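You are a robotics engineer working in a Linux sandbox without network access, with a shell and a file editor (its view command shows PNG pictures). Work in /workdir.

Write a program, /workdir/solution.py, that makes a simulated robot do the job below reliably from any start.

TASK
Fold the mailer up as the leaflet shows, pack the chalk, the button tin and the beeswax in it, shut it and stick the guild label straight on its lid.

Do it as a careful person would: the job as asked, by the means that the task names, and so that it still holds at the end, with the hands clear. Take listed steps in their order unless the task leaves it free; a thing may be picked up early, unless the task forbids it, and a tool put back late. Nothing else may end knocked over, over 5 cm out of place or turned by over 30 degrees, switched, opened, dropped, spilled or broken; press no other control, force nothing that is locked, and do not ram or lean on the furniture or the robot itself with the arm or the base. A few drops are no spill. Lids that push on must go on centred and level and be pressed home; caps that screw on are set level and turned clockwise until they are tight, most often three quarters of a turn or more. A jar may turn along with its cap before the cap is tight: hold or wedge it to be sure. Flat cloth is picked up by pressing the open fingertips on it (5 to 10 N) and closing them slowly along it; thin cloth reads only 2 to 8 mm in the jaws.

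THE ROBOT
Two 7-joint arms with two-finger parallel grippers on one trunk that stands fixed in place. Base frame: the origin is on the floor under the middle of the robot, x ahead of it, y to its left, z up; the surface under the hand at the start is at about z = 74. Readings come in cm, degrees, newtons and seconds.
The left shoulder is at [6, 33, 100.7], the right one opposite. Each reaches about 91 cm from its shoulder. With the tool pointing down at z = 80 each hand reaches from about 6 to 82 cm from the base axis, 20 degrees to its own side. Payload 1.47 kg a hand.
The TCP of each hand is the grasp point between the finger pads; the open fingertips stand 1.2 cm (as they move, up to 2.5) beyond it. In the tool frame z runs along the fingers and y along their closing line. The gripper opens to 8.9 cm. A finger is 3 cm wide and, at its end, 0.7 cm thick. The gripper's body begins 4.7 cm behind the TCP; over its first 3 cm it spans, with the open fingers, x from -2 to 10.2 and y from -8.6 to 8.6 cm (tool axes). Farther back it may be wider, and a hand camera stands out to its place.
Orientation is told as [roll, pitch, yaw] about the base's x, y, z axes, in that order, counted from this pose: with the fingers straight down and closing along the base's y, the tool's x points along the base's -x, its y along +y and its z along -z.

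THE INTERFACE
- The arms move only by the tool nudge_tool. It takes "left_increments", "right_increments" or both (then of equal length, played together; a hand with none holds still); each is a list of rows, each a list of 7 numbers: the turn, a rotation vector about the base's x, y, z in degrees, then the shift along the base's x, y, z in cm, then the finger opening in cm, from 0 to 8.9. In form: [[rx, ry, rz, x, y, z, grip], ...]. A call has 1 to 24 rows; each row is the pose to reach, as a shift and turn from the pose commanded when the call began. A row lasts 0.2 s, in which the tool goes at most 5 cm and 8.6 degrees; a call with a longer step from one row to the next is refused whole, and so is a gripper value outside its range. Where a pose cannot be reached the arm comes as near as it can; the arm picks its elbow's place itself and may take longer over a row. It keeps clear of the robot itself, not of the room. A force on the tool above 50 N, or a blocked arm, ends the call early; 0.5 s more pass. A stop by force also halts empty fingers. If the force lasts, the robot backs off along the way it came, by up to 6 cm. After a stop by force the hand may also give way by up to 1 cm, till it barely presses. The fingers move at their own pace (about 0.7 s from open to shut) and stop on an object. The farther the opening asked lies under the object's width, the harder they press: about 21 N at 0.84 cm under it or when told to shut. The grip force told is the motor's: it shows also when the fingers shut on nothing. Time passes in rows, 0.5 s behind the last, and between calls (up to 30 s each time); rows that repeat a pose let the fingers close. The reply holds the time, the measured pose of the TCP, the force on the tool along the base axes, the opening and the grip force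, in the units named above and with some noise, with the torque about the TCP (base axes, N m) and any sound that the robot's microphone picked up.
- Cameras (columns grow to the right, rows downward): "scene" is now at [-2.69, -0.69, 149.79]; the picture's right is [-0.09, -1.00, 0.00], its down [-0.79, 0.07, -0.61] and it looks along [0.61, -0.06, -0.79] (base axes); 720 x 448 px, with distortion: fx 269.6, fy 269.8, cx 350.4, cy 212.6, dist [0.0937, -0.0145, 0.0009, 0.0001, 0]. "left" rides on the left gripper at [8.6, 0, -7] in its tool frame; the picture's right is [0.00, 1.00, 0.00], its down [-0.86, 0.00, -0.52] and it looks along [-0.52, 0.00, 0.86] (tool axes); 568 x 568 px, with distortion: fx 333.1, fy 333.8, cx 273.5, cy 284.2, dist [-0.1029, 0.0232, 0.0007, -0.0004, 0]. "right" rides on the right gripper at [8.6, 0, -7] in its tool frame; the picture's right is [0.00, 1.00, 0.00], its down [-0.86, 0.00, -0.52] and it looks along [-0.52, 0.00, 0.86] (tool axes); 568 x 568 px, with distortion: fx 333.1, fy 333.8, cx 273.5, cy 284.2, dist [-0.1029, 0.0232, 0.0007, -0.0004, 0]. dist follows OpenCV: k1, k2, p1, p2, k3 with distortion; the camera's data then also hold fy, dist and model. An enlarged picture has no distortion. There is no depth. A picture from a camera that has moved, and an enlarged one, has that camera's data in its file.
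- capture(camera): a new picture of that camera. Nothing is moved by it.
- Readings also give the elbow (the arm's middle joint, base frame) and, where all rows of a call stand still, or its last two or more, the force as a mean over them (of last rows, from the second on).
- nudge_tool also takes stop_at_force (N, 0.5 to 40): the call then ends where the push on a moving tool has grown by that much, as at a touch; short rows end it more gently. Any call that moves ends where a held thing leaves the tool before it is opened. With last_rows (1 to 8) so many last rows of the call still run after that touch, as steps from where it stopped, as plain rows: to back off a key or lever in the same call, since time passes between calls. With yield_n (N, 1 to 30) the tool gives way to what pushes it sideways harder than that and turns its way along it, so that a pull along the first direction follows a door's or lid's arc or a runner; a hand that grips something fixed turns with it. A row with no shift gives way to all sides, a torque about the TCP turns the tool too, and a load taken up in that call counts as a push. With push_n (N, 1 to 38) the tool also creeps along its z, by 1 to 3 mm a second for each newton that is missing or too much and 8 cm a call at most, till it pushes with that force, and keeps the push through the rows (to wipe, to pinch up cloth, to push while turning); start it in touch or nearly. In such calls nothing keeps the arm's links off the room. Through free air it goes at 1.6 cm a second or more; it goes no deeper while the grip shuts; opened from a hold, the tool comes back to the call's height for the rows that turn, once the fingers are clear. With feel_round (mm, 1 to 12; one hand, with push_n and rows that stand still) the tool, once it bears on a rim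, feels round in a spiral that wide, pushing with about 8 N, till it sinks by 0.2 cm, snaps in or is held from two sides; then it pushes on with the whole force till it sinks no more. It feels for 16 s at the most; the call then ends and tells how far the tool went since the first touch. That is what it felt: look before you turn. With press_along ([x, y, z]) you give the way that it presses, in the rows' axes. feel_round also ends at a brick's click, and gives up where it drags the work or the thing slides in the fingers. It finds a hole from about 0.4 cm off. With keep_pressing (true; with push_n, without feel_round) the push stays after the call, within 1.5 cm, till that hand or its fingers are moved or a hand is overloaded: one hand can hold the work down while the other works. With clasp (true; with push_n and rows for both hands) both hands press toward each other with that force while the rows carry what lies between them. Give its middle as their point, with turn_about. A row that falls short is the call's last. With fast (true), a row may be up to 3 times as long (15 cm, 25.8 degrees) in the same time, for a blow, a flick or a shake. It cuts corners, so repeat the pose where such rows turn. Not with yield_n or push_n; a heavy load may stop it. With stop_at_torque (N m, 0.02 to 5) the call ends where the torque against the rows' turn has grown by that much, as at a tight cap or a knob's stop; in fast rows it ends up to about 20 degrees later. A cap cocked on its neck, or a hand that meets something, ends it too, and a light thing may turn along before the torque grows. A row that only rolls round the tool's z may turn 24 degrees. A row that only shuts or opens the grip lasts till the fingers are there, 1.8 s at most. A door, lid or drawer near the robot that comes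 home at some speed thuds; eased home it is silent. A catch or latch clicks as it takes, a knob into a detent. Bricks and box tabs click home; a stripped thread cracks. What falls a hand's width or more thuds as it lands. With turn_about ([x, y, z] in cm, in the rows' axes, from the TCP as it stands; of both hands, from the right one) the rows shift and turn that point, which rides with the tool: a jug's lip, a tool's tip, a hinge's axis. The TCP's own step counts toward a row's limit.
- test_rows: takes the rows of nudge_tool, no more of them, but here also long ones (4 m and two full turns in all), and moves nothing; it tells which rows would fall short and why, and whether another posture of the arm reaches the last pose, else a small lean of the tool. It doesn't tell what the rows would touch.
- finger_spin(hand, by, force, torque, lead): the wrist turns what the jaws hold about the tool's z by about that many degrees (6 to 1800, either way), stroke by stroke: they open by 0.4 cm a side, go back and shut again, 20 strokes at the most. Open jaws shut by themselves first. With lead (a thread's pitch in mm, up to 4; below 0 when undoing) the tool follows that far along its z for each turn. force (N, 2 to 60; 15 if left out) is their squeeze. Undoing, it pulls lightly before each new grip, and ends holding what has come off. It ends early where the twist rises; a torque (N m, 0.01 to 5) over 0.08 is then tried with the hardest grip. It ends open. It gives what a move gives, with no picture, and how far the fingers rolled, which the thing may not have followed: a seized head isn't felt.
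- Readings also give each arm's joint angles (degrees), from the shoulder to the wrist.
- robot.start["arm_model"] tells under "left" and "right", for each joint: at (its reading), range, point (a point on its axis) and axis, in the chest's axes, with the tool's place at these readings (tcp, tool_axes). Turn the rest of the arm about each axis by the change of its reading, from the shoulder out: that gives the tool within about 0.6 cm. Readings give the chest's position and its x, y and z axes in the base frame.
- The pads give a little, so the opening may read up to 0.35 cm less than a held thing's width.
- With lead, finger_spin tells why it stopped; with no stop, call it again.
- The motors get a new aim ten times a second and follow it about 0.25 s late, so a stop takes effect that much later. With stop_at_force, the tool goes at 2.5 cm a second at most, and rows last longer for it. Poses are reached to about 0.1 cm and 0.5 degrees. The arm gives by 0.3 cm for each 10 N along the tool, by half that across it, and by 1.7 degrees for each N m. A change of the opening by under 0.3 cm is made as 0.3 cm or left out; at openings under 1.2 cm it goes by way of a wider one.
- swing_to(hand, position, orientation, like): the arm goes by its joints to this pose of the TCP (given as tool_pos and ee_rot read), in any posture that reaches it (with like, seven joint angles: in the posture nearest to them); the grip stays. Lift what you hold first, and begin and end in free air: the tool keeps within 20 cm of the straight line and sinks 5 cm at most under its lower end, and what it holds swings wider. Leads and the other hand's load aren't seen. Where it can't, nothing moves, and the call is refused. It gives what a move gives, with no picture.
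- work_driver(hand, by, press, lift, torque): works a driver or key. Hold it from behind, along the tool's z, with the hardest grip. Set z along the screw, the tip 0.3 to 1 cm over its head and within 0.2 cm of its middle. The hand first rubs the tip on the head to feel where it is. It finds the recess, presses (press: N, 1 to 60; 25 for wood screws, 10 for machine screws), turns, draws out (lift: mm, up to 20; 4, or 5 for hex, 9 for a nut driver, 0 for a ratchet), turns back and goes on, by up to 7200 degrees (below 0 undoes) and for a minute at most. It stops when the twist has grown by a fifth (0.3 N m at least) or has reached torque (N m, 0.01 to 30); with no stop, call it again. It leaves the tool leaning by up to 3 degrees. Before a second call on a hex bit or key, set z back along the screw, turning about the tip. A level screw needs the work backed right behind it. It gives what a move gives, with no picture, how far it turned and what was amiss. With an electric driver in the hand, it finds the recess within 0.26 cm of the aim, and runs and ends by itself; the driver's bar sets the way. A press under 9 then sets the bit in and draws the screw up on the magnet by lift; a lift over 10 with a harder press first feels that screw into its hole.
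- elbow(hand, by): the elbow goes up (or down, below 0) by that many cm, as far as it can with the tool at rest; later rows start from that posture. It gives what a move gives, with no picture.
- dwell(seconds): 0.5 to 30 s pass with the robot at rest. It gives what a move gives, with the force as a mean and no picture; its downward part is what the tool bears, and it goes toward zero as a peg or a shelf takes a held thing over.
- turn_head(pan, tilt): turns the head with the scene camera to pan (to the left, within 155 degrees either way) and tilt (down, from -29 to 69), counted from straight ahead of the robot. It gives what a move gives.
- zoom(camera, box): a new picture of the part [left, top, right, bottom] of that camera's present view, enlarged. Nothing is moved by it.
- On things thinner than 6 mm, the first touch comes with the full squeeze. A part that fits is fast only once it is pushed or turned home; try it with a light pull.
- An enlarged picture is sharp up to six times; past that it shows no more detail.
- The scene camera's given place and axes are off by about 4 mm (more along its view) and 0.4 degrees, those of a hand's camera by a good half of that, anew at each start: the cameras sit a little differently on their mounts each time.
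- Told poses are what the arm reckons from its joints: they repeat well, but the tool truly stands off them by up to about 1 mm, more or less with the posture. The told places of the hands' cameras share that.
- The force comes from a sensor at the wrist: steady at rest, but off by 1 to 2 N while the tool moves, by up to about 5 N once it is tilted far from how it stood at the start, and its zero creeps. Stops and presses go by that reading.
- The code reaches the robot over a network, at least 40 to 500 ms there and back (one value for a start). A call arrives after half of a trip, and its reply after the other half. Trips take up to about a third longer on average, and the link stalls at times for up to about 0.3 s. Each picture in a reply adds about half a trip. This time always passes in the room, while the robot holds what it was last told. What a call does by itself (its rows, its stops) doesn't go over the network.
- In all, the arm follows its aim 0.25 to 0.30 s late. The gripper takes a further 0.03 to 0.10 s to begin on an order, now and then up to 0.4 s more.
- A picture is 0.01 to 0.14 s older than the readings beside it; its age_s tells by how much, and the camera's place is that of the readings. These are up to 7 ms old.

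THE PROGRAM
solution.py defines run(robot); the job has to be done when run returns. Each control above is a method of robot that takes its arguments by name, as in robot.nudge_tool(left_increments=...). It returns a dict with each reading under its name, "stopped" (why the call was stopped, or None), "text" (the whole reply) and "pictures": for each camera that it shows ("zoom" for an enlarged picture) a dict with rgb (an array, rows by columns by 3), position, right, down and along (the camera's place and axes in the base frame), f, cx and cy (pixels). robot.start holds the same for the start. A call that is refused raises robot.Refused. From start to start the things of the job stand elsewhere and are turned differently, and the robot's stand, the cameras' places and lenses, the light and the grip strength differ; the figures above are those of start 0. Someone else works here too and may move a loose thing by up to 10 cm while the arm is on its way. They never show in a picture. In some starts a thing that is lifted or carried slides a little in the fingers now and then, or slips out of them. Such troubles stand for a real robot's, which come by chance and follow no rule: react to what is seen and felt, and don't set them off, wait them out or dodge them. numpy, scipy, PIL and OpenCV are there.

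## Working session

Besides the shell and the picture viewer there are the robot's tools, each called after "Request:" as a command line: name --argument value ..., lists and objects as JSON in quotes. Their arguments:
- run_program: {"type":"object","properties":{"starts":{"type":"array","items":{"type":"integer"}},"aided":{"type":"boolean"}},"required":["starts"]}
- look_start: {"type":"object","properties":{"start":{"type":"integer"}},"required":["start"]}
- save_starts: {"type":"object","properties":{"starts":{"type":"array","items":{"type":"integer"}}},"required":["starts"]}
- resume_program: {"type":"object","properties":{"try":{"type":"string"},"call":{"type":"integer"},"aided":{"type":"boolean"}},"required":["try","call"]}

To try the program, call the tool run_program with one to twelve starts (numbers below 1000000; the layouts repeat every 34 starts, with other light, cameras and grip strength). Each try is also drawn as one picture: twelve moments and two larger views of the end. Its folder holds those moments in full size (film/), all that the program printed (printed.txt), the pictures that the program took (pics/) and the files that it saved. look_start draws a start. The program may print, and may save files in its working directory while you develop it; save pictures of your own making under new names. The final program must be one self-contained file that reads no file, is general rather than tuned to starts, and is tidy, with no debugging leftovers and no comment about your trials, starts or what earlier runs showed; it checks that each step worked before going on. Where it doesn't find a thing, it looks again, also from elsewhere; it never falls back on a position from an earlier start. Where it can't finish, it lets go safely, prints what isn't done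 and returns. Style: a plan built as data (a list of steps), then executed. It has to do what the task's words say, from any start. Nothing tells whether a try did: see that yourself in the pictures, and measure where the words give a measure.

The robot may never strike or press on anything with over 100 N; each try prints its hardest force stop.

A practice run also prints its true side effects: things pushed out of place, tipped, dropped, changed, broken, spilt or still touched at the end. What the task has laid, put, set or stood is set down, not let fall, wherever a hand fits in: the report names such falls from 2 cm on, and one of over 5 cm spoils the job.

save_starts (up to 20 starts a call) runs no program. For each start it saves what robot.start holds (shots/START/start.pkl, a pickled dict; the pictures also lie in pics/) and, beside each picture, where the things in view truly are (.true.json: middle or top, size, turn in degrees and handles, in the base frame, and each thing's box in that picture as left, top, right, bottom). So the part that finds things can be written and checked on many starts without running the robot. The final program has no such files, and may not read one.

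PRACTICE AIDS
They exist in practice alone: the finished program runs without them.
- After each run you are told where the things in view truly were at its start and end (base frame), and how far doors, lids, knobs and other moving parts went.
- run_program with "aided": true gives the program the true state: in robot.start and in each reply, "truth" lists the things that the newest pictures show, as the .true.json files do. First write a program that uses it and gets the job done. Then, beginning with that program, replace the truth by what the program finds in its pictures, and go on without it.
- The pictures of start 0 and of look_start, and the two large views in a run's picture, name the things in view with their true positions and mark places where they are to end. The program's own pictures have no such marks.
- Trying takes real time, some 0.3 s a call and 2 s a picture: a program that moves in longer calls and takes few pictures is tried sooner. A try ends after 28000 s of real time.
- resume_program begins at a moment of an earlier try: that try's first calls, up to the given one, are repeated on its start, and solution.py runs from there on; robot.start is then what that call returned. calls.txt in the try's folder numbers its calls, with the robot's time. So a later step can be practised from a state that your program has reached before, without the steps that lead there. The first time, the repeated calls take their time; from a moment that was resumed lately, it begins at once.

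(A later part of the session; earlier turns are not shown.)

Request:
run_program --starts '[103,105,107,109,111,112,113,114,115,116,117,118]' --aided true

```text
start 103: the program ran to its end; ended at 775 s after 498 calls; force stops 0; side effects: none; picture: runs/075_start103/film.png
truly, at the start (base frame, cm): mailer middle [56.4, -10.1, 74.1], turned -126.0 degrees; chalk middle [74.9, 15.7, 74.8], turned 89.0 degrees; mailer inside top [56.8, -10.4, 74.3], turned -126.0 degrees; button tin middle [56.9, 22.8, 74.8], turned -39.0 degrees; beeswax middle [81.5, 10.7, 74.8], turned -165.0 degrees; guild label middle [56.8, -37.8, 81.6], turned -94.0 degrees; mailer right front ear middle [43.3, -14.6, 74.1], turned to -0.0 degrees (shut 90.0, open 0.0); mailer right outer wall middle [49.2, -20.2, 74.1], turned to -0.0 degrees (shut 90.0, open 0.0); mailer right wall top middle [47.2, -23.0, 74.1], turned to -0.0 degrees (shut 90.0, open 0.0); mailer right inner wall middle [45.3, -25.7, 74.1], turned to -0.0 degrees (shut 90.0, open 0.0); mailer front wall middle [49.8, -5.4, 74.1], turned to 0.0 degrees (shut 90.0, open 0.0); mailer right back ear middle [56.4, -24.0, 74.1], turned to 0.0 degrees (shut 90.0, open 0.0); mailer left front ear middle [56.4, 3.7, 74.1], turned to -0.0 degrees (shut 90.0, open 0.0); mailer back wall middle [63.1, -14.9, 74.1], turned to -0.0 degrees (shut 90.0, open 0.0); mailer right lid wing middle [63.6, -28.1, 74.1], turned to 0.0 degrees (shut 90.0, open 0.0); label feeder middle [62.1, -38.2, 77.7], turned -94.0 degrees
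truly, at the end (base frame, cm): mailer middle [49.2, 1.5, 74.1], turned -88.0 degrees; guild label middle [49.3, 0.7, 80.2], turned -89.0 degrees; label feeder middle [62.1, -38.2, 77.7], turned -95.0 degrees; mailer left wall top middle [48.9, 10.6, 80.2], turned to 92.6 degrees (shut 90.0, open 0.0)
truly, parts that move: mailer right front ear turns from 90 (shut) to 0 (open) degrees: -0 at the start, -27.9 to 143.7 on the way, 89.4 at the end; mailer right outer wall turns from 90 (shut) to 0 (open) degrees: -0 at the start, -0.2 to 90.4 on the way, 89.5 at the end; mailer right wall top turns from 90 (shut) to 0 (open) degrees: -0 at the start, -0 to 93.8 on the way, 91.1 at the end; mailer right inner wall turns from 90 (shut) to 0 (open) degrees: -0 at the start, -0 to 117.8 on the way, 88.2 at the end; mailer front wall turns from 90 (shut) to 0 (open) degrees: 0 at the start, 0 to 146.9 on the way, 89.2 at the end; mailer right back ear turns from 90 (shut) to 0 (open) degrees: 0 at the start, -20 to 138.9 on the way, 89.5 at the end; mailer left front ear turns from 90 (shut) to 0 (open) degrees: -0 at the start, -27.9 to 151.4 on the way, 89.4 at the end; mailer back wall turns from 90 (shut) to 0 (open) degrees: -0 at the start, -0 to 145.5 on the way, 91.2 at the end
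Trouble on trying to roll the right wall in and lock it: the mailer has not taken the shape it should have
done; call 491

start 105: the program ran to its end; ended at 591 s after 378 calls; force stops 0; side effects: none; picture: runs/075_start105/film.png
truly, at the start (base frame, cm): mailer middle [54.0, -1.5, 74.1], turned -83.0 degrees; chalk middle [51.3, 28.7, 74.8], turned 144.0 degrees; mailer inside top [54.4, -1.5, 74.3], turned -83.0 degrees; button tin middle [70.1, 24.1, 74.8], turned 91.0 degrees; beeswax middle [74.5, 16.7, 74.8], turned 115.0 degrees; guild label middle [64.5, -30.7, 81.6], turned -118.0 degrees; mailer right front ear middle [47.5, -13.7, 74.1], turned to -0.0 degrees (shut 90.0, open 0.0); mailer front wall middle [45.9, -2.5, 74.1], turned to 0.0 degrees (shut 90.0, open 0.0); mailer right outer wall middle [55.6, -13.8, 74.1], turned to -0.0 degrees (shut 90.0, open 0.0); mailer right wall top middle [56.0, -17.2, 74.1], turned to -0.0 degrees (shut 90.0, open 0.0); mailer right inner wall middle [56.4, -20.5, 74.1], turned to -0.0 degrees (shut 90.0, open 0.0); mailer left inner wall middle [51.7, 17.4, 74.1], turned to -0.0 degrees (shut 90.0, open 0.0); mailer left wall top middle [52.1, 14.1, 74.1], turned to -0.0 degrees (shut 90.0, open 0.0); mailer left front ear middle [44.6, 8.6, 74.1], turned to -0.0 degrees (shut 90.0, open 0.0); mailer right back ear middle [63.5, -11.7, 74.1], turned to 0.0 degrees (shut 90.0, open 0.0); mailer left outer wall middle [52.5, 10.8, 74.1], turned to -0.0 degrees (shut 90.0, open 0.0)
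truly, at the end (base frame, cm): mailer middle [45.2, 1.5, 74.1], turned -90.0 degrees; chalk middle [44.2, 14.2, 74.8], turned -178.0 degrees; mailer inside top [45.6, 1.5, 74.3], turned -90.0 degrees; button tin middle [46.7, 6.2, 75.1], turned 98.0 degrees; beeswax middle [46.7, -3.3, 75.1], turned 121.0 degrees; guild label middle [64.5, -30.7, 81.6], turned -118.0 degrees; mailer left lid wing middle [50.2, 12.0, 85.2], turned to 0.5 degrees (shut 90.0, open 0.0); mailer left wall top middle [45.1, 10.5, 80.2], turned to 93.0 degrees (shut 90.0, open 0.0); mailer left outer wall middle [45.1, 10.9, 77.2], turned to 89.6 degrees (shut 90.0, open 0.0); mailer left front ear middle [42.2, 10.5, 77.1], turned to 89.4 degrees (shut 90.0, open 0.0); mailer left inner wall middle [45.1, 10.1, 77.2], turned to 86.3 degrees (shut 90.0, open 0.0); mailer tuck flap middle [50.3, 1.5, 92.9], turned to 0.2 degrees (shut 90.0, open 0.0); mailer lid middle [50.3, 1.5, 85.2], turned to 0.6 degrees (shut 90.0, open 0.0); mailer front wall middle [40.0, 1.5, 77.2], turned to 89.8 degrees (shut 90.0, open 0.0); mailer back wall middle [50.3, 1.5, 77.2], turned to 89.7 degrees (shut 90.0, open 0.0); mailer right wall top middle [45.3, -7.5, 80.2], turned to 92.8 degrees (shut 90.0, open 0.0)
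truly, parts that move: mailer right front ear turns from 90 (shut) to 0 (open) degrees: -0 at the start, -27.9 to 143.1 on the way, 89.4 at the end; mailer front wall turns from 90 (shut) to 0 (open) degrees: 0 at the start, 0 to 146.9 on the way, 89.8 at the end; mailer right outer wall turns from 90 (shut) to 0 (open) degrees: -0 at the start, -0.2 to 90.4 on the way, 89.5 at the end; mailer right wall top turns from 90 (shut) to 0 (open) degrees: -0 at the start, -0 to 93.9 on the way, 92.8 at the end; mailer right inner wall turns from 90 (shut) to 0 (open) degrees: -0 at the start, -0 to 118.1 on the way, 86.5 at the end; mailer left inner wall turns from 90 (shut) to 0 (open) degrees: -0 at the start, -0 to 109.2 on the way, 86.3 at the end; mailer left wall top turns from 90 (shut) to 0 (open) degrees: -0 at the start, -0 to 99.1 on the way, 93 at the end; mailer left front ear turns from 90 (shut) to 0 (open) degrees: -0 at the start, -27.9 to 151.1 on the way, 89.4 at the end
Trouble on trying to pack the button tin: the button tin has left the fingers
Trouble on trying to pack the chalk: the chalk has left the fingers
Trouble on trying to pack the chalk: the chalk could not be taken
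Trouble on trying to pack the chalk: the chalk could not be taken
Trouble on trying to pack the chalk: the chalk could not be taken
FAILED at 11 pack the chalk call 378

start 107: the program ran to its end; ended at 684 s after 415 calls; force stops 0; side effects: none; picture: runs/075_start107/film.png
truly, at the start (base frame, cm): mailer middle [60.5, -4.8, 74.1], turned 125.0 degrees; chalk middle [63.7, 29.6, 74.8], turned -117.0 degrees; mailer inside top [60.1, -5.1, 74.3], turned 125.0 degrees; button tin middle [77.0, 28.0, 74.8], turned -173.0 degrees; beeswax middle [51.4, 28.7, 74.8], turned -10.0 degrees; guild label middle [58.7, -38.4, 81.6], turned -91.0 degrees; mailer tuck flap middle [40.9, -18.6, 74.1], turned to -0.0 degrees (shut 90.0, open 0.0); mailer lid middle [47.2, -14.2, 74.1], turned to -0.0 degrees (shut 90.0, open 0.0); mailer left lid wing middle [53.2, -22.7, 74.1], turned to 0.0 degrees (shut 90.0, open 0.0); mailer right lid wing middle [41.2, -5.6, 74.1], turned to 0.0 degrees (shut 90.0, open 0.0); mailer back wall middle [53.7, -9.6, 74.1], turned to -0.0 degrees (shut 90.0, open 0.0); mailer left back ear middle [60.3, -18.7, 74.1], turned to 0.0 degrees (shut 90.0, open 0.0); mailer right back ear middle [47.4, -0.3, 74.1], turned to 0.0 degrees (shut 90.0, open 0.0); mailer left outer wall middle [67.6, -15.0, 74.1], turned to -0.0 degrees (shut 90.0, open 0.0); mailer right outer wall middle [53.3, 5.3, 74.1], turned to -0.0 degrees (shut 90.0, open 0.0); label feeder middle [64.0, -38.5, 77.7], turned -91.0 degrees
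truly, at the end (base frame, cm): mailer middle [47.9, 1.8, 74.1], turned -89.0 degrees; guild label middle [47.7, 0.7, 80.2], turned -89.0 degrees; label feeder middle [64.0, -38.5, 77.7], turned -91.0 degrees; mailer left wall top middle [47.8, 10.8, 80.3], turned to 85.8 degrees (shut 90.0, open 0.0); mailer left front ear middle [44.8, 10.8, 77.1], turned to 89.4 degrees (shut 90.0, open 0.0)
truly, parts that move: mailer tuck flap turns from 90 (shut) to 0 (open) degrees: -0 at the start, -0.1 to 114.4 on the way, 88.1 at the end; mailer lid turns from 90 (shut) to 0 (open) degrees: -0 at the start, -1.4 to 91.5 on the way, 91.5 at the end; mailer left lid wing turns from 90 (shut) to 0 (open) degrees: 0 at the start, 0 to 158.3 on the way, 89 at the end; mailer right lid wing turns from 90 (shut) to 0 (open) degrees: 0 at the start, 0 to 160.9 on the way, 90.1 at the end; mailer back wall turns from 90 (shut) to 0 (open) degrees: -0 at the start, -0 to 145.5 on the way, 91.2 at the end; mailer left back ear turns from 90 (shut) to 0 (open) degrees: 0 at the start, -20 to 148 on the way, 89.4 at the end; mailer right back ear turns from 90 (shut) to 0 (open) degrees: 0 at the start, -20 to 136.7 on the way, 89.5 at the end; mailer left outer wall turns from 90 (shut) to 0 (open) degrees: -0 at the start, -0 to 90.3 on the way, 89.6 at the end
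done; call 408

start 109: the program ran to its end; ended at 759 s after 413 calls; force stops 0; side effects: none; picture: runs/075_start109/film.png
truly, at the start (base frame, cm): mailer middle [53.4, 4.1, 74.1], turned -105.0 degrees; chalk middle [80.2, 17.0, 74.8], turned -109.0 degrees; mailer inside top [53.8, 4.0, 74.3], turned -105.0 degrees; button tin middle [69.1, 18.5, 74.8], turned -33.0 degrees; beeswax middle [48.3, 26.1, 74.8], turned -2.0 degrees; guild label middle [63.1, -42.0, 81.6], turned -83.0 degrees; mailer right inner wall middle [48.4, -14.3, 74.1], turned to -0.0 degrees (shut 90.0, open 0.0); mailer right wall top middle [49.2, -11.1, 74.1], turned to -0.0 degrees (shut 90.0, open 0.0); mailer right back ear middle [58.2, -8.9, 74.1], turned to 0.0 degrees (shut 90.0, open 0.0); mailer right outer wall middle [50.1, -7.9, 74.1], turned to -0.0 degrees (shut 90.0, open 0.0); mailer right lid wing middle [66.3, -10.2, 74.1], turned to 0.0 degrees (shut 90.0, open 0.0); mailer right front ear middle [42.7, -4.6, 74.1], turned to -0.0 degrees (shut 90.0, open 0.0); mailer back wall middle [61.3, 2.0, 74.1], turned to -0.0 degrees (shut 90.0, open 0.0); mailer left front ear middle [48.6, 17.1, 74.1], turned to -0.0 degrees (shut 90.0, open 0.0); mailer lid middle [69.1, -0.1, 74.1], turned to -0.0 degrees (shut 90.0, open 0.0); label feeder middle [68.3, -41.4, 77.7], turned -83.0 degrees
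truly, at the end (base frame, cm): mailer middle [45.1, 0.9, 74.1], turned -87.0 degrees; guild label middle [44.9, -0.2, 80.2], turned -87.0 degrees; mailer left wall top middle [44.7, 9.9, 80.2], turned to 92.9 degrees (shut 90.0, open 0.0); label feeder middle [68.3, -41.4, 77.7], turned -83.0 degrees; mailer left front ear middle [41.7, 9.7, 77.1], turned to 89.4 degrees (shut 90.0, open 0.0)
truly, parts that move: mailer right inner wall turns from 90 (shut) to 0 (open) degrees: -0 at the start, -0 to 120 on the way, 88.4 at the end; mailer right wall top turns from 90 (shut) to 0 (open) degrees: -0 at the start, -0 to 93.7 on the way, 90.9 at the end; mailer right back ear turns from 90 (shut) to 0 (open) degrees: 0 at the start, -24.2 to 138 on the way, 89.5 at the end; mailer right outer wall turns from 90 (shut) to 0 (open) degrees: -0 at the start, -0.2 to 90.4 on the way, 89.5 at the end; mailer right lid wing turns from 90 (shut) to 0 (open) degrees: 0 at the start, 0 to 161.1 on the way, 91.3 at the end; mailer right front ear turns from 90 (shut) to 0 (open) degrees: -0 at the start, -27.1 to 142.2 on the way, 89.4 at the end; mailer back wall turns from 90 (shut) to 0 (open) degrees: -0 at the start, -0 to 147.2 on the way, 91.2 at the end; mailer left front ear turns from 90 (shut) to 0 (open) degrees: -0 at the start, -27.1 to 156.2 on the way, 89.4 at the end
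done; call 405

start 111: the program ran to its end; ended at 708 s after 400 calls; force stops 0; side effects: none; picture: runs/075_start111/film.png
truly, at the start (base frame, cm): mailer middle [58.3, 2.2, 74.1], turned 43.0 degrees; chalk middle [66.0, 33.8, 74.8], turned -136.0 degrees; mailer inside top [58.0, 2.5, 74.3], turned 43.0 degrees; button tin middle [70.4, 26.2, 74.8], turned 88.0 degrees; beeswax middle [80.5, 30.9, 74.8], turned -25.0 degrees; guild label middle [71.5, -33.6, 81.6], turned -107.0 degrees; mailer tuck flap middle [42.1, 19.8, 74.1], turned to -0.0 degrees (shut 90.0, open 0.0); mailer lid middle [47.3, 14.2, 74.1], turned to -0.0 degrees (shut 90.0, open 0.0); mailer left inner wall middle [44.2, -10.7, 74.1], turned to -0.0 degrees (shut 90.0, open 0.0); mailer left wall top middle [46.6, -8.5, 74.1], turned to -0.0 degrees (shut 90.0, open 0.0); mailer left back ear middle [44.5, 0.6, 74.1], turned to 0.0 degrees (shut 90.0, open 0.0); mailer right lid wing middle [55.0, 21.2, 74.1], turned to 0.0 degrees (shut 90.0, open 0.0); mailer left outer wall middle [49.1, -6.2, 74.1], turned to -0.0 degrees (shut 90.0, open 0.0); mailer left lid wing middle [39.6, 7.1, 74.1], turned to 0.0 degrees (shut 90.0, open 0.0); mailer back wall middle [52.7, 8.3, 74.1], turned to -0.0 degrees (shut 90.0, open 0.0); mailer left front ear middle [55.4, -11.3, 74.1], turned to -0.0 degrees (shut 90.0, open 0.0)
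truly, at the end (base frame, cm): mailer middle [48.6, 1.2, 74.1], turned -90.0 degrees; guild label middle [48.5, 0.6, 80.2], turned -89.0 degrees; mailer left wall top middle [48.5, 10.2, 80.2], turned to 92.3 degrees (shut 90.0, open 0.0)
truly, parts that move: mailer tuck flap turns from 90 (shut) to 0 (open) degrees: -0 at the start, -0 to 113.9 on the way, 88.1 at the end; mailer lid turns from 90 (shut) to 0 (open) degrees: -0 at the start, -1.4 to 91.5 on the way, 91.5 at the end; mailer left inner wall turns from 90 (shut) to 0 (open) degrees: -0 at the start, -0 to 107.2 on the way, 87 at the end; mailer left wall top turns from 90 (shut) to 0 (open) degrees: -0 at the start, -0 to 99.1 on the way, 92.3 at the end; mailer left back ear turns from 90 (shut) to 0 (open) degrees: 0 at the start, -20.1 to 147.3 on the way, 89.5 at the end; mailer right lid wing turns from 90 (shut) to 0 (open) degrees: 0 at the start, 0 to 157.7 on the way, 89 at the end; mailer left outer wall turns from 90 (shut) to 0 (open) degrees: -0 at the start, -0 to 90.4 on the way, 89.6 at the end; mailer left lid wing turns from 90 (shut) to 0 (open) degrees: 0 at the start, 0 to 159.8 on the way, 89.9 at the end
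done; call 395

start 112: the program ran to its end; ended at 748 s after 423 calls; force stops 0; side effects: none; picture: runs/075_start112/film.png
truly, at the start (base frame, cm): mailer middle [60.6, -6.2, 74.1], turned 8.0 degrees; chalk middle [73.2, 29.6, 74.8], turned 137.0 degrees; mailer inside top [60.6, -5.8, 74.3], turned 8.0 degrees; button tin middle [46.8, 30.7, 74.8], turned -63.0 degrees; beeswax middle [46.6, 21.9, 74.8], turned -3.0 degrees; guild label middle [54.2, -42.4, 81.6], turned -87.0 degrees; mailer left front ear middle [50.6, -15.7, 74.1], turned to -0.0 degrees (shut 90.0, open 0.0); mailer front wall middle [61.7, -14.3, 74.1], turned to 0.0 degrees (shut 90.0, open 0.0); label feeder middle [59.5, -42.1, 77.7], turned -87.0 degrees; mailer left outer wall middle [48.3, -7.9, 74.1], turned to -0.0 degrees (shut 90.0, open 0.0); mailer left wall top middle [45.0, -8.3, 74.1], turned to -0.0 degrees (shut 90.0, open 0.0); mailer right front ear middle [72.8, -12.6, 74.1], turned to -0.0 degrees (shut 90.0, open 0.0); mailer left inner wall middle [41.7, -8.8, 74.1], turned to -0.0 degrees (shut 90.0, open 0.0); mailer right outer wall middle [72.9, -4.5, 74.1], turned to -0.0 degrees (shut 90.0, open 0.0); mailer left back ear middle [48.4, 0.3, 74.1], turned to 0.0 degrees (shut 90.0, open 0.0); mailer back wall middle [59.5, 2.0, 74.1], turned to -0.0 degrees (shut 90.0, open 0.0)
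truly, at the end (base frame, cm): mailer middle [45.1, 0.9, 74.1], turned -91.0 degrees; guild label middle [45.2, 0.0, 80.2], turned -92.0 degrees; label feeder middle [59.5, -42.1, 77.7], turned -87.0 degrees; mailer left wall top middle [45.3, 9.9, 80.2], turned to 92.3 degrees (shut 90.0, open 0.0); mailer left front ear middle [42.4, 10.0, 77.1], turned to 89.4 degrees (shut 90.0, open 0.0); mailer right wall top middle [44.9, -8.1, 80.3], turned to 90.1 degrees (shut 90.0, open 0.0)
truly, parts that move: mailer left front ear turns from 90 (shut) to 0 (open) degrees: -0 at the start, -29.6 to 156.3 on the way, 89.4 at the end; mailer front wall turns from 90 (shut) to 0 (open) degrees: 0 at the start, 0 to 147.6 on the way, 89.2 at the end; mailer left outer wall turns from 90 (shut) to 0 (open) degrees: -0 at the start, -0 to 90.4 on the way, 89.6 at the end; mailer left wall top turns from 90 (shut) to 0 (open) degrees: -0 at the start, -0 to 98.8 on the way, 92.3 at the end; mailer right front ear turns from 90 (shut) to 0 (open) degrees: -0 at the start, -29.6 to 147.4 on the way, 89.4 at the end; mailer left inner wall turns from 90 (shut) to 0 (open) degrees: -0 at the start, -0 to 108.5 on the way, 87.1 at the end; mailer right outer wall turns from 90 (shut) to 0 (open) degrees: -0 at the start, -0.1 to 90.4 on the way, 89.5 at the end; mailer left back ear turns from 90 (shut) to 0 (open) degrees: 0 at the start, -21 to 148.3 on the way, 89.5 at the end
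Trouble on trying to pack the button tin: the button tin has left the fingers
done; call 418

start 113: the program ran to its end; ended at 677 s after 411 calls; force stops 0; side effects: none; picture: runs/075_start113/film.png
truly, at the start (base frame, cm): mailer middle [46.7, -9.6, 74.1], turned -100.0 degrees; chalk middle [78.0, -1.7, 74.8], turned 161.0 degrees; mailer inside top [47.0, -9.7, 74.3], turned -100.0 degrees; button tin middle [51.3, 22.4, 74.8], turned -158.0 degrees; beeswax middle [69.1, 18.0, 74.8], turned 22.0 degrees; guild label middle [71.0, -35.1, 81.6], turned -108.0 degrees; mailer left inner wall middle [49.9, 9.2, 74.1], turned to -0.0 degrees (shut 90.0, open 0.0); mailer left wall top middle [49.4, 5.9, 74.1], turned to -0.0 degrees (shut 90.0, open 0.0); mailer left outer wall middle [48.8, 2.6, 74.1], turned to -0.0 degrees (shut 90.0, open 0.0); mailer left front ear middle [40.7, 2.9, 74.1], turned to -0.0 degrees (shut 90.0, open 0.0); mailer right outer wall middle [44.5, -21.8, 74.1], turned to -0.0 degrees (shut 90.0, open 0.0); mailer right front ear middle [36.8, -19.3, 74.1], turned to -0.0 degrees (shut 90.0, open 0.0); mailer left back ear middle [56.5, 0.1, 74.1], turned to 0.0 degrees (shut 90.0, open 0.0); mailer right wall top middle [43.9, -25.2, 74.1], turned to -0.0 degrees (shut 90.0, open 0.0); mailer front wall middle [38.6, -8.2, 74.1], turned to 0.0 degrees (shut 90.0, open 0.0); mailer right back ear middle [52.7, -22.1, 74.1], turned to 0.0 degrees (shut 90.0, open 0.0)
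truly, at the end (base frame, cm): mailer middle [45.6, 0.7, 74.1], turned -90.0 degrees; guild label middle [45.5, -0.4, 80.2], turned -89.0 degrees; mailer left wall top middle [45.6, 9.8, 80.2], turned to 93.1 degrees (shut 90.0, open 0.0); mailer right wall top middle [45.6, -8.3, 80.2], turned to 90.7 degrees (shut 90.0, open 0.0)
truly, parts that move: mailer left inner wall turns from 90 (shut) to 0 (open) degrees: -0 at the start, -0 to 108.5 on the way, 86.3 at the end; mailer left wall top turns from 90 (shut) to 0 (open) degrees: -0 at the start, -0 to 99 on the way, 93.1 at the end; mailer left outer wall turns from 90 (shut) to 0 (open) degrees: -0 at the start, -0 to 90.4 on the way, 89.6 at the end; mailer left front ear turns from 90 (shut) to 0 (open) degrees: -0 at the start, -29.5 to 151.1 on the way, 89.4 at the end; mailer right outer wall turns from 90 (shut) to 0 (open) degrees: -0 at the start, -0.2 to 90.4 on the way, 89.5 at the end; mailer right front ear turns from 90 (shut) to 0 (open) degrees: -0 at the start, -29.5 to 143.1 on the way, 89.4 at the end; mailer left back ear turns from 90 (shut) to 0 (open) degrees: 0 at the start, -21.4 to 149.3 on the way, 89.5 at the end; mailer right wall top turns from 90 (shut) to 0 (open) degrees: -0 at the start, -0 to 93.9 on the way, 90.7 at the end
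done; call 406

start 114: the program ran to its end; ended at 870 s after 460 calls; force stops 0; side effects: none; picture: runs/075_start114/film.png
truly, at the start (base frame, cm): mailer middle [56.9, -1.2, 74.1], turned -97.0 degrees; chalk middle [78.1, 15.3, 74.8], turned 148.0 degrees; mailer inside top [57.3, -1.2, 74.3], turned -97.0 degrees; button tin middle [74.0, 23.1, 74.8], turned 103.0 degrees; beeswax middle [56.1, 33.0, 74.8], turned 159.0 degrees; guild label middle [60.8, -34.6, 81.6], turned -83.0 degrees; mailer left inner wall middle [59.1, 17.8, 74.1], turned to -0.0 degrees (shut 90.0, open 0.0); mailer left front ear middle [50.2, 11.0, 74.1], turned to -0.0 degrees (shut 90.0, open 0.0); mailer left wall top middle [58.8, 14.5, 74.1], turned to -0.0 degrees (shut 90.0, open 0.0); mailer left outer wall middle [58.4, 11.2, 74.1], turned to -0.0 degrees (shut 90.0, open 0.0); mailer right front ear middle [47.6, -11.4, 74.1], turned to -0.0 degrees (shut 90.0, open 0.0); mailer front wall middle [48.8, -0.2, 74.1], turned to 0.0 degrees (shut 90.0, open 0.0); mailer right outer wall middle [55.5, -13.5, 74.1], turned to -0.0 degrees (shut 90.0, open 0.0); mailer right wall top middle [55.1, -16.8, 74.1], turned to -0.0 degrees (shut 90.0, open 0.0); mailer left back ear middle [66.2, 9.1, 74.1], turned to 0.0 degrees (shut 90.0, open 0.0); mailer right inner wall middle [54.7, -20.1, 74.1], turned to -0.0 degrees (shut 90.0, open 0.0)
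truly, at the end (base frame, cm): mailer middle [48.5, 2.4, 74.1], turned -89.0 degrees; guild label middle [48.4, 1.6, 80.2], turned -88.0 degrees; mailer left wall top middle [48.3, 11.4, 80.2], turned to 92.8 degrees (shut 90.0, open 0.0); label feeder middle [66.0, -34.0, 77.7], turned -83.0 degrees; mailer left front ear middle [45.4, 11.4, 77.1], turned to 89.4 degrees (shut 90.0, open 0.0); mailer left outer wall middle [48.3, 11.8, 77.2], turned to 89.6 degrees (shut 90.0, open 0.0)
truly, parts that move: mailer left inner wall turns from 90 (shut) to 0 (open) degrees: -0 at the start, -0 to 108.2 on the way, 86.5 at the end; mailer left front ear turns from 90 (shut) to 0 (open) degrees: -0 at the start, -27.9 to 157.5 on the way, 89.4 at the end; mailer left wall top turns from 90 (shut) to 0 (open) degrees: -0 at the start, -0 to 99 on the way, 92.8 at the end; mailer left outer wall turns from 90 (shut) to 0 (open) degrees: -0 at the start, -0 to 90.3 on the way, 89.6 at the end; mailer right front ear turns from 90 (shut) to 0 (open) degrees: -0 at the start, -27.9 to 142.5 on the way, 89.4 at the end; mailer front wall turns from 90 (shut) to 0 (open) degrees: 0 at the start, 0 to 147 on the way, 89.2 at the end; mailer right outer wall turns from 90 (shut) to 0 (open) degrees: -0 at the start, -0.2 to 90.4 on the way, 89.5 at the end; mailer right wall top turns from 90 (shut) to 0 (open) degrees: -0 at the start, -0 to 93.9 on the way, 90.8 at the end
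Trouble on trying to bring the flat mailer to the front of the table: the chalk is out of reach
Trouble on trying to pack the button tin: the button tin has left the fingers
done; call 454

start 115: the program ran to its end; ended at 680 s after 415 calls; force stops 0; side effects: none; picture: runs/075_start115/film.png
truly, at the start (base frame, cm): mailer middle [60.9, 4.7, 74.1], turned -175.0 degrees; chalk middle [71.9, 30.4, 74.8], turned 78.0 degrees; mailer inside top [60.9, 4.3, 74.3], turned -175.0 degrees; button tin middle [46.7, 29.0, 74.8], turned 171.0 degrees; beeswax middle [60.9, 27.0, 74.8], turned -159.0 degrees; guild label middle [66.6, -30.2, 81.6], turned -80.0 degrees; mailer right front ear middle [49.0, 11.8, 74.1], turned to -0.0 degrees (shut 90.0, open 0.0); mailer front wall middle [60.2, 12.9, 74.1], turned to 0.0 degrees (shut 90.0, open 0.0); mailer right outer wall middle [48.5, 3.7, 74.1], turned to -0.0 degrees (shut 90.0, open 0.0); mailer right wall top middle [45.1, 3.4, 74.1], turned to -0.0 degrees (shut 90.0, open 0.0); mailer right inner wall middle [41.9, 3.1, 74.1], turned to -0.0 degrees (shut 90.0, open 0.0); mailer left front ear middle [71.4, 13.7, 74.1], turned to -0.0 degrees (shut 90.0, open 0.0); mailer right lid wing middle [51.8, -12.3, 74.1], turned to 0.0 degrees (shut 90.0, open 0.0); mailer right back ear middle [50.3, -4.2, 74.1], turned to 0.0 degrees (shut 90.0, open 0.0); mailer back wall middle [61.5, -3.5, 74.1], turned to -0.0 degrees (shut 90.0, open 0.0); mailer left outer wall middle [73.2, 5.7, 74.1], turned to -0.0 degrees (shut 90.0, open 0.0)
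truly, at the end (base frame, cm): mailer middle [45.7, 0.7, 74.1], turned -93.0 degrees; guild label middle [45.3, -0.2, 80.2], turned -91.0 degrees; mailer left wall top middle [46.1, 9.7, 80.2], turned to 92.7 degrees (shut 90.0, open 0.0); mailer right wall top middle [45.2, -8.3, 80.2], turned to 91.1 degrees (shut 90.0, open 0.0)
truly, parts that move: mailer right front ear turns from 90 (shut) to 0 (open) degrees: -0 at the start, -27.9 to 144.5 on the way, 89.4 at the end; mailer front wall turns from 90 (shut) to 0 (open) degrees: 0 at the start, 0 to 146.9 on the way, 89.2 at the end; mailer right outer wall turns from 90 (shut) to 0 (open) degrees: -0 at the start, -0.2 to 90.4 on the way, 89.5 at the end; mailer right wall top turns from 90 (shut) to 0 (open) degrees: -0 at the start, -0 to 94 on the way, 91.1 at the end; mailer right inner wall turns from 90 (shut) to 0 (open) degrees: -0 at the start, -0 to 120.3 on the way, 88.2 at the end; mailer left front ear turns from 90 (shut) to 0 (open) degrees: -0 at the start, -27.9 to 152.3 on the way, 89.4 at the end; mailer right lid wing turns from 90 (shut) to 0 (open) degrees: 0 at the start, 0 to 158.5 on the way, 89.4 at the end; mailer right back ear turns from 90 (shut) to 0 (open) degrees: 0 at the start, -23.7 to 137.2 on the way, 89.5 at the end
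done; call 405

start 116: the program ran to its end; ended at 693 s after 414 calls; force stops 0; side effects: none; picture: runs/075_start116/film.png
truly, at the start (base frame, cm): mailer middle [52.7, 9.4, 74.1], turned -96.0 degrees; chalk middle [61.5, 39.1, 74.8], turned -49.0 degrees; mailer inside top [53.1, 9.3, 74.3], turned -96.0 degrees; button tin middle [76.9, 29.6, 74.8], turned 76.0 degrees; beeswax middle [82.0, 21.3, 74.8], turned -107.0 degrees; guild label middle [51.2, -29.5, 81.6], turned -96.0 degrees; mailer left front ear middle [45.9, 21.4, 74.1], turned to -0.0 degrees (shut 90.0, open 0.0); mailer front wall middle [44.6, 10.2, 74.1], turned to 0.0 degrees (shut 90.0, open 0.0); mailer left outer wall middle [54.0, 21.7, 74.1], turned to -0.0 degrees (shut 90.0, open 0.0); mailer left wall top middle [54.3, 25.1, 74.1], turned to -0.0 degrees (shut 90.0, open 0.0); mailer right front ear middle [43.6, -1.0, 74.1], turned to -0.0 degrees (shut 90.0, open 0.0); mailer left inner wall middle [54.7, 28.3, 74.1], turned to -0.0 degrees (shut 90.0, open 0.0); mailer right inner wall middle [50.8, -9.6, 74.1], turned to -0.0 degrees (shut 90.0, open 0.0); mailer right wall top middle [51.1, -6.3, 74.1], turned to -0.0 degrees (shut 90.0, open 0.0); mailer right outer wall middle [51.5, -3.0, 74.1], turned to -0.0 degrees (shut 90.0, open 0.0); mailer left back ear middle [61.9, 19.7, 74.1], turned to 0.0 degrees (shut 90.0, open 0.0)
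truly, at the end (base frame, cm): mailer middle [46.0, 6.2, 74.1], turned -88.0 degrees; guild label middle [45.9, 5.1, 80.2], turned -87.0 degrees; label feeder middle [56.4, -30.0, 77.7], turned -96.0 degrees; mailer left wall top middle [45.7, 15.2, 80.3], turned to 87.7 degrees (shut 90.0, open 0.0); mailer left front ear middle [42.7, 15.1, 77.1], turned to 89.4 degrees (shut 90.0, open 0.0); mailer left outer wall middle [45.7, 15.5, 77.2], turned to 89.5 degrees (shut 90.0, open 0.0); mailer left inner wall middle [45.7, 14.8, 77.3], turned to 91.6 degrees (shut 90.0, open 0.0); mailer left lid wing middle [45.8, 14.4, 77.8], turned to 89.9 degrees (shut 90.0, open 0.0)
truly, parts that move: mailer left front ear turns from 90 (shut) to 0 (open) degrees: -0 at the start, -25.7 to 153.7 on the way, 89.4 at the end; mailer front wall turns from 90 (shut) to 0 (open) degrees: 0 at the start, 0 to 145.8 on the way, 89.2 at the end; mailer left outer wall turns from 90 (shut) to 0 (open) degrees: -0 at the start, -0 to 90.4 on the way, 89.5 at the end; mailer left wall top turns from 90 (shut) to 0 (open) degrees: -0 at the start, -0 to 99.1 on the way, 87.7 at the end; mailer right front ear turns from 90 (shut) to 0 (open) degrees: -0 at the start, -25.7 to 141.3 on the way, 89.4 at the end; mailer left inner wall turns from 90 (shut) to 0 (open) degrees: -0 at the start, -0 to 109 on the way, 91.6 at the end; mailer right inner wall turns from 90 (shut) to 0 (open) degrees: -0 at the start, -0 to 121.5 on the way, 88.3 at the end; mailer right wall top turns from 90 (shut) to 0 (open) degrees: -0 at the start, -0 to 93.8 on the way, 91 at the end
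done; call 408

start 117: the program ran to its end; ended at 764 s after 443 calls; force stops 1, the hardest at 50 N; side effects: none; picture: runs/075_start117/film.png
truly, at the start (base frame, cm): mailer middle [60.8, -3.0, 74.1], turned 64.0 degrees; chalk middle [62.4, 42.7, 74.8], turned 154.0 degrees; mailer inside top [60.4, -2.8, 74.3], turned 64.0 degrees; button tin middle [58.7, 21.9, 74.8], turned 15.0 degrees; beeswax middle [78.9, 29.7, 74.8], turned -98.0 degrees; guild label middle [60.5, -34.5, 81.6], turned -91.0 degrees; mailer left back ear middle [48.7, -9.7, 74.1], turned to 0.0 degrees (shut 90.0, open 0.0); mailer left lid wing middle [41.6, -5.4, 74.1], turned to 0.0 degrees (shut 90.0, open 0.0); mailer left wall top middle [54.0, -17.3, 74.1], turned to -0.0 degrees (shut 90.0, open 0.0); mailer left inner wall middle [52.6, -20.2, 74.1], turned to -0.0 degrees (shut 90.0, open 0.0); mailer left outer wall middle [55.4, -14.2, 74.1], turned to -0.0 degrees (shut 90.0, open 0.0); mailer back wall middle [53.4, 0.5, 74.1], turned to -0.0 degrees (shut 90.0, open 0.0); mailer lid middle [46.1, 4.0, 74.1], turned to -0.0 degrees (shut 90.0, open 0.0); mailer left front ear middle [63.2, -16.6, 74.1], turned to -0.0 degrees (shut 90.0, open 0.0); mailer right lid wing middle [50.6, 13.4, 74.1], turned to 0.0 degrees (shut 90.0, open 0.0); mailer tuck flap middle [39.2, 7.3, 74.1], turned to -0.0 degrees (shut 90.0, open 0.0)
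truly, at the end (base frame, cm): mailer middle [45.2, 0.6, 74.1], turned -86.0 degrees; guild label middle [45.3, -0.5, 80.2], turned -85.0 degrees; label feeder middle [65.8, -34.7, 77.7], turned -91.0 degrees; mailer left wall top middle [44.5, 9.6, 80.2], turned to 92.3 degrees (shut 90.0, open 0.0)
truly, parts that move: mailer left back ear turns from 90 (shut) to 0 (open) degrees: 0 at the start, -20.8 to 149.1 on the way, 89.5 at the end; mailer left lid wing turns from 90 (shut) to 0 (open) degrees: 0 at the start, 0 to 159.4 on the way, 89.9 at the end; mailer left wall top turns from 90 (shut) to 0 (open) degrees: -0 at the start, -0 to 98.6 on the way, 92.3 at the end; mailer left inner wall turns from 90 (shut) to 0 (open) degrees: -0 at the start, -0 to 109.2 on the way, 87 at the end; mailer left outer wall turns from 90 (shut) to 0 (open) degrees: -0 at the start, -0 to 90.4 on the way, 89.6 at the end; mailer back wall turns from 90 (shut) to 0 (open) degrees: -0 at the start, -0 to 145.8 on the way, 91.2 at the end; mailer lid turns from 90 (shut) to 0 (open) degrees: -0 at the start, -1.4 to 91.5 on the way, 91.5 at the end; mailer left front ear turns from 90 (shut) to 0 (open) degrees: -0 at the start, -27.9 to 153.2 on the way, 89.4 at the end
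Trouble on trying to bring the flat mailer to the front of the table: stopped in row 1 (right hand): the force on the tool passed its limit at 50 N (the readings are from after the stop); the commanded pose is now the measured one
done; call 435

start 118: the program ran to its end; ended at 626 s after 417 calls; force stops 0; side effects: none; picture: runs/075_start118/film.png
truly, at the start (base frame, cm): mailer middle [59.7, 9.7, 74.1], turned -156.0 degrees; chalk middle [65.2, 35.1, 74.8], turned 61.0 degrees; mailer inside top [59.9, 9.3, 74.3], turned -156.0 degrees; button tin middle [56.9, 31.9, 74.8], turned -175.0 degrees; beeswax middle [77.2, 31.5, 74.8], turned -33.0 degrees; guild label middle [61.3, -35.5, 81.6], turned -95.0 degrees; mailer right lid wing middle [56.9, -9.4, 74.1], turned to 0.0 degrees (shut 90.0, open 0.0); mailer right back ear middle [52.8, -2.3, 74.1], turned to 0.0 degrees (shut 90.0, open 0.0); mailer right inner wall middle [42.4, 1.8, 74.1], turned to -0.0 degrees (shut 90.0, open 0.0); mailer right wall top middle [45.4, 3.2, 74.1], turned to -0.0 degrees (shut 90.0, open 0.0); mailer right outer wall middle [48.4, 4.6, 74.1], turned to -0.0 degrees (shut 90.0, open 0.0); mailer lid middle [66.4, -5.1, 74.1], turned to -0.0 degrees (shut 90.0, open 0.0); mailer right front ear middle [46.2, 12.4, 74.1], turned to -0.0 degrees (shut 90.0, open 0.0); mailer front wall middle [56.4, 17.1, 74.1], turned to 0.0 degrees (shut 90.0, open 0.0); mailer back wall middle [63.1, 2.2, 74.1], turned to -0.0 degrees (shut 90.0, open 0.0); mailer tuck flap middle [69.6, -12.1, 74.1], turned to -0.0 degrees (shut 90.0, open 0.0)
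truly, at the end (base frame, cm): mailer middle [45.5, 1.2, 74.1], turned -93.0 degrees; guild label middle [45.1, 0.3, 80.2], turned -94.0 degrees; label feeder middle [66.6, -36.0, 77.7], turned -95.0 degrees; mailer left wall top middle [46.0, 10.2, 80.3], turned to 87.7 degrees (shut 90.0, open 0.0); mailer left front ear middle [43.1, 10.4, 77.1], turned to 89.4 degrees (shut 90.0, open 0.0)
truly, parts that move: mailer right lid wing turns from 90 (shut) to 0 (open) degrees: 0 at the start, 0 to 158.6 on the way, 89.4 at the end; mailer right back ear turns from 90 (shut) to 0 (open) degrees: 0 at the start, -17.9 to 137.2 on the way, 89.5 at the end; mailer right inner wall turns from 90 (shut) to 0 (open) degrees: -0 at the start, -0 to 118.8 on the way, 88.4 at the end; mailer right wall top turns from 90 (shut) to 0 (open) degrees: -0 at the start, -0 to 93.9 on the way, 90.9 at the end; mailer right outer wall turns from 90 (shut) to 0 (open) degrees: -0 at the start, -0.2 to 90.4 on the way, 89.5 at the end; mailer lid turns from 90 (shut) to 0 (open) degrees: -0 at the start, -1.4 to 91.5 on the way, 91.5 at the end; mailer right front ear turns from 90 (shut) to 0 (open) degrees: -0 at the start, -27.1 to 143.9 on the way, 89.4 at the end; mailer front wall turns from 90 (shut) to 0 (open) degrees: 0 at the start, 0 to 146.3 on the way, 89.2 at the end
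Trouble on trying to pack the chalk: the chalk has left the fingers
Trouble on trying to stick the label on the lid: the right arm finds no way to its place
done; call 391
```

```bash
cd /workdir; cat dev/chain.py; for s in 107 116 118 111; do echo "#### $s"; dev/lg 075_start$s 8 8 'seat_tab|press_wall|lock_left_wall:1|roll_inner_wall:[89]|roll_inner_wall:1|chain|see' | cut -c1-170; done
```

```text
def chain(s='right'):
    t=lambda n:TR['mailer '+n]['now']
    o,w,i=t(s+' outer wall'),t(s+' wall top'),t(s+' inner wall'); a,z=9.32,.14
    for L,th in ((6.12,o),(.67,o+w),(6.25,o+w+i)): a+=L*cs(th)[0]; z+=L*cs(th)[1]
    m=TR.get('mailer'); B=J[0].box
    log(f"      chain {o:.1f} {w:.1f} {i:.1f} tab a={a:.2f} z={z:.2f} fw={t('front wall'):.1f} bw={t('back wall'):.1f} box",B.local(m['centre']).round(2),round(m['yaw']-B.yaw,1))
_go=Hand.go
def go(self,*a,**k):
    r=_go(self,*a,**k)
    if sys._getframe(1).f_code.co_name=='seat_tab': chain(self.name)
    return r
Hand.go=go
#### 107
== 8 roll the left wall in and lock it call 203
209 t388 roll_inner_wall:8 l(7.27,2.29,6.24) F(0,-1,1) w5.57 lbe=90 low=90 lwt=89
210 t390 roll_inner_wall:9 l(7.98,2.16,1.70) F(4,0,3) w3.23 lfe=90 liw=57 lwt=99
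211 t392 roll_inner_wall:11 l(9.12,2.24,1.55) F(2,0,1) w0.91 liw=110 lwt=70
212 t394 seat_tab:4 l(9.13,2.38,1.96) F(3,2,0) w0.96 liw=100 lwt=80 >> heard: click
   chain 89.7 80.3 100.0 tab a=8.69 z=0.13 fw=90.1 bw=90.3 box [-0.1 0.1 0.2] 0.5
213 t395 press_wall:3 l(9.14,2.39,1.91) F(4,0,8) w0.96
214 t396 press_wall:3 l(9.14,2.39,1.90) F(5,-3,17) w0.96
215 t397 press_wall:3 l(9.12,2.41,1.89) F(7,-5,23) w0.96
216 t398 press_wall:3 l(9.08,2.43,1.85) F(8,-7,27) w0.96 liw=95 lwt=85
217 t399 press_wall:6 l(9.14,2.34,1.96) F(2,2,-1) w0.96
218 t400 seat_tab:8 l(8.78,2.23,2.60) w3.44
   chain 89.6 85.8 93.5 tab a=8.57 z=0.06 fw=90.1 bw=90.3 box [-0.1 0.  0.1] 0.5
219 t402 lock_left_wall:10 r(8.85,2.36,2.65) F(1,-1,0) w3.44
220 t403 press_wall:3 r(8.84,2.30,1.96) F(2,-2,7) w3.44
221 t404 press_wall:3 r(8.78,2.30,1.87) F(3,-4,15) w3.44
222 t405 press_wall:3 r(8.71,2.29,1.84) F(3,-5,21) w3.44 rwt=92
223 t406 press_wall:3 r(8.70,2.28,1.80) F(4,-7,26) w3.44 riw=87 rwt=94
224 t407 press_wall:6 r(8.89,2.29,2.04) F(2,-1,0) w3.44
225 t410 lock_left_wall:12 l(24.02,-3.87,18.11) w3.44 r(23.91,-4.02,18.01) F(1,-1,0) w3.44
 see mailer: err [-0.1 -0. ] -0.3 [47.7 2. ] -89.3 {'lid': 3} misfit 0.0 |
#### 116
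== 8 roll the left wall in and lock it call 190
196 t360 roll_inner_wall:8 l(7.28,2.32,6.32) F(0,0,1) w5.60 lbe=90 low=90 lwt=88
197 t364 roll_inner_wall:9 l(7.91,2.15,1.71) F(0,0,1) w3.25 lfe=90 liw=57 lwt=99 riw=93 >> stopped in row 11 (left hand): the held thing left the tool; the commanded pose
198 t364 roll_inner_wall:9 l(7.92,2.27,1.44) w3.25
199 t366 roll_inner_wall:11 l(9.04,2.30,1.59) F(1,0,2) w0.96 liw=109 lwt=71
200 t368 seat_tab:4 l(9.03,2.32,1.92) F(2,1,0) w0.96 liw=100 lwt=80 >> heard: click
   chain 89.7 80.2 100.2 tab a=8.70 z=0.13 fw=90.2 bw=90.2 box [0.03 0.2 0.3 ] -0.2
201 t369 press_wall:3 l(9.03,2.31,1.96) F(3,-1,6) w0.96
202 t370 press_wall:3 l(9.01,2.35,1.95) F(4,-1,14) w0.96
203 t371 press_wall:3 l(8.96,2.40,1.88) F(6,-3,20) w0.96 liw=97 lwt=83
204 t372 press_wall:3 l(8.92,2.44,1.83) F(7,-5,26) w0.96 liw=94 lwt=86
205 t373 press_wall:6 l(9.04,2.30,2.12) F(3,1,-1) w0.96
206 t374 seat_tab:8 l(8.87,2.31,2.69) w3.48 liw=92
   chain 89.5 87.2 92.1 tab a=8.57 z=0.05 fw=90.2 bw=90.2 box [-0.17 0.21 0.2 ] -0.2
207 t376 lock_left_wall:10 r(8.94,2.43,2.81) F(0,0,1) w3.45 rwt=87
208 t378 press_wall:3 r(8.89,2.28,1.88) F(1,0,6) w3.45
209 t379 press_wall:3 r(8.80,2.27,1.82) F(3,-2,12) w3.45
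210 t380 press_wall:3 r(8.75,2.24,1.74) F(3,-3,18) w3.45 riw=91 rwt=89
211 t381 press_wall:3 r(8.72,2.24,1.69) F(4,-4,23) w3.45 riw=88 rwt=92
212 t382 press_wall:3 r(8.69,2.22,1.66) F(5,-5,28) w3.45 rwt=94
213 t383 press_wall:6 r(8.89,2.25,2.05) F(1,0,1) w3.45
214 t386 lock_left_wall:12 l(23.97,-4.07,17.97) w3.48 J4!8 r(23.97,-4.07,18.00) F(0,0,1) w3.45
 see mailer: err [ 0.  -0.05] 0.1 [45.4  6.85] -87.9 {'lid': 2} misfit 0.0 |
#### 118
== 8 roll the left wall in and lock it call 156
162 t295 roll_inner_wall:8 l(7.32,2.28,6.35) F(0,0,1) w5.60 lbe=90 low=90 lwt=85
163 t299 roll_inner_wall:9 l(8.05,2.19,1.75) F(1,1,1) w3.08 lfe=90 liw=58 lwt=99 >> stopped in row 11 (left hand): the held thing left the tool; the commanded pose is now
164 t299 roll_inner_wall:9 l(7.96,2.31,1.49) F(2,0,1) w3.08
165 t301 roll_inner_wall:11 l(9.06,2.32,1.63) F(2,1,3) w0.95 liw=109 lwt=71
166 t303 seat_tab:4 l(9.13,2.25,1.86) F(2,2,0) w0.95 liw=100 lwt=80 >> heard: click
   chain 89.7 80.4 100.0 tab a=8.70 z=0.13 fw=90.0 bw=90.1 box [-0.05 0.17 0.3 ] 0.5
167 t304 press_wall:3 l(9.04,2.38,1.81) F(4,1,1) w0.95
168 t305 press_wall:3 l(8.99,2.42,1.78) F(5,0,10) w0.95
169 t306 press_wall:3 l(8.96,2.42,1.71) F(6,-1,16) w0.95
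170 t307 press_wall:3 l(8.93,2.44,1.66) F(7,-3,21) w0.95 liw=98 lwt=83
171 t307 press_wall:3 l(8.90,2.48,1.63) F(8,-5,26) w0.95 liw=94 lwt=86
172 t309 press_wall:6 l(9.06,2.36,2.01) F(3,2,-1) w0.95
173 t310 seat_tab:8 l(8.74,2.39,2.75) w3.48 liw=92
   chain 89.5 87.1 92.2 tab a=8.57 z=0.05 fw=90.0 bw=90.1 box [-0.15 0.17 0.2 ] 0.5
174 t312 lock_left_wall:10 r(8.97,2.32,2.88) w3.45 rwt=89
175 t313 press_wall:3 r(8.86,2.34,1.90) F(0,-2,6) w3.45
176 t314 press_wall:3 r(8.75,2.32,1.82) F(0,-3,14) w3.45
177 t315 press_wall:3 r(8.74,2.30,1.75) F(2,-5,21) w3.45 rwt=92
178 t316 press_wall:3 r(8.71,2.29,1.71) F(4,-7,26) w3.45 riw=86 rwt=94
179 t317 press_wall:6 r(9.01,2.32,1.98) w3.45
180 t320 lock_left_wall:12 l(24.02,-4.09,17.99) w3.48 r(24.04,-3.97,17.93) w3.45
 see mailer: err [-0.02 -0. ] -0.3 [45.28 1.7 ] -92.3 {'lid': 2} misfit 0.0 |
#### 111
== 8 roll the left wall in and lock it call 197
203 t394 roll_inner_wall:8 l(7.27,2.24,6.33) F(-1,-1,2) w5.60 lbe=90 low=90 lwt=88
204 t398 roll_inner_wall:9 l(7.82,2.14,1.83) F(-2,0,1) w3.16 lfe=90 liw=57 lwt=99
205 t400 roll_inner_wall:11 l(9.04,2.25,1.65) F(0,-1,2) w0.96 liw=107 lwt=73
206 t402 seat_tab:4 l(9.01,2.36,2.03) w0.96 liw=100 lwt=81 >> heard: click
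   chain 89.7 80.8 99.5 tab a=8.69 z=0.12 fw=90.1 bw=90.2 box [-0.02 0.15 0.2 ] -0.3
207 t403 press_wall:3 l(8.99,2.39,2.00) F(2,0,7) w0.96
208 t404 press_wall:3 l(8.98,2.40,1.95) F(3,-3,13) w0.96 liw=94 lwt=87
209 t405 press_wall:3 l(8.96,2.39,1.90) F(4,-5,20) w0.96 liw=89 lwt=92
210 t406 press_wall:3 l(8.94,2.39,1.84) F(5,-6,25) w0.96 liw=86 lwt=94
211 t407 press_wall:6 l(8.99,2.23,1.97) F(0,2,-1) w0.96
212 t408 seat_tab:8 l(8.89,2.37,2.57) F(-2,-1,0) w3.52
   chain 89.6 93.4 85.9 tab a=8.57 z=-0.02 fw=90.1 bw=90.2 box [-0.02 0.15 0.1 ] -0.3
213 t410 lock_left_wall:10 r(8.90,2.32,2.56) F(1,0,0) w3.44 riw=93 rwt=87
214 t412 press_wall:3 r(8.86,2.33,1.94) F(0,-2,8) w3.44
215 t413 press_wall:3 r(8.79,2.30,1.85) F(0,-4,14) w3.44
216 t414 press_wall:3 r(8.73,2.28,1.78) F(1,-5,21) w3.44 riw=89 rwt=91
217 t415 press_wall:3 r(8.70,2.28,1.74) F(2,-6,26) w3.44 riw=87 rwt=94
218 t416 press_wall:6 r(9.00,2.30,1.99) F(0,-1,0) w3.44
219 t419 lock_left_wall:12 l(23.95,-4.04,17.97) F(-1,0,1) w3.52 r(23.97,-4.03,17.89) F(0,-1,0) w3.44
 see mailer: err [0.  0.02] 0.0 [47.9  1.62] -89.0 {'lid': 2} misfit 0.0 |
```

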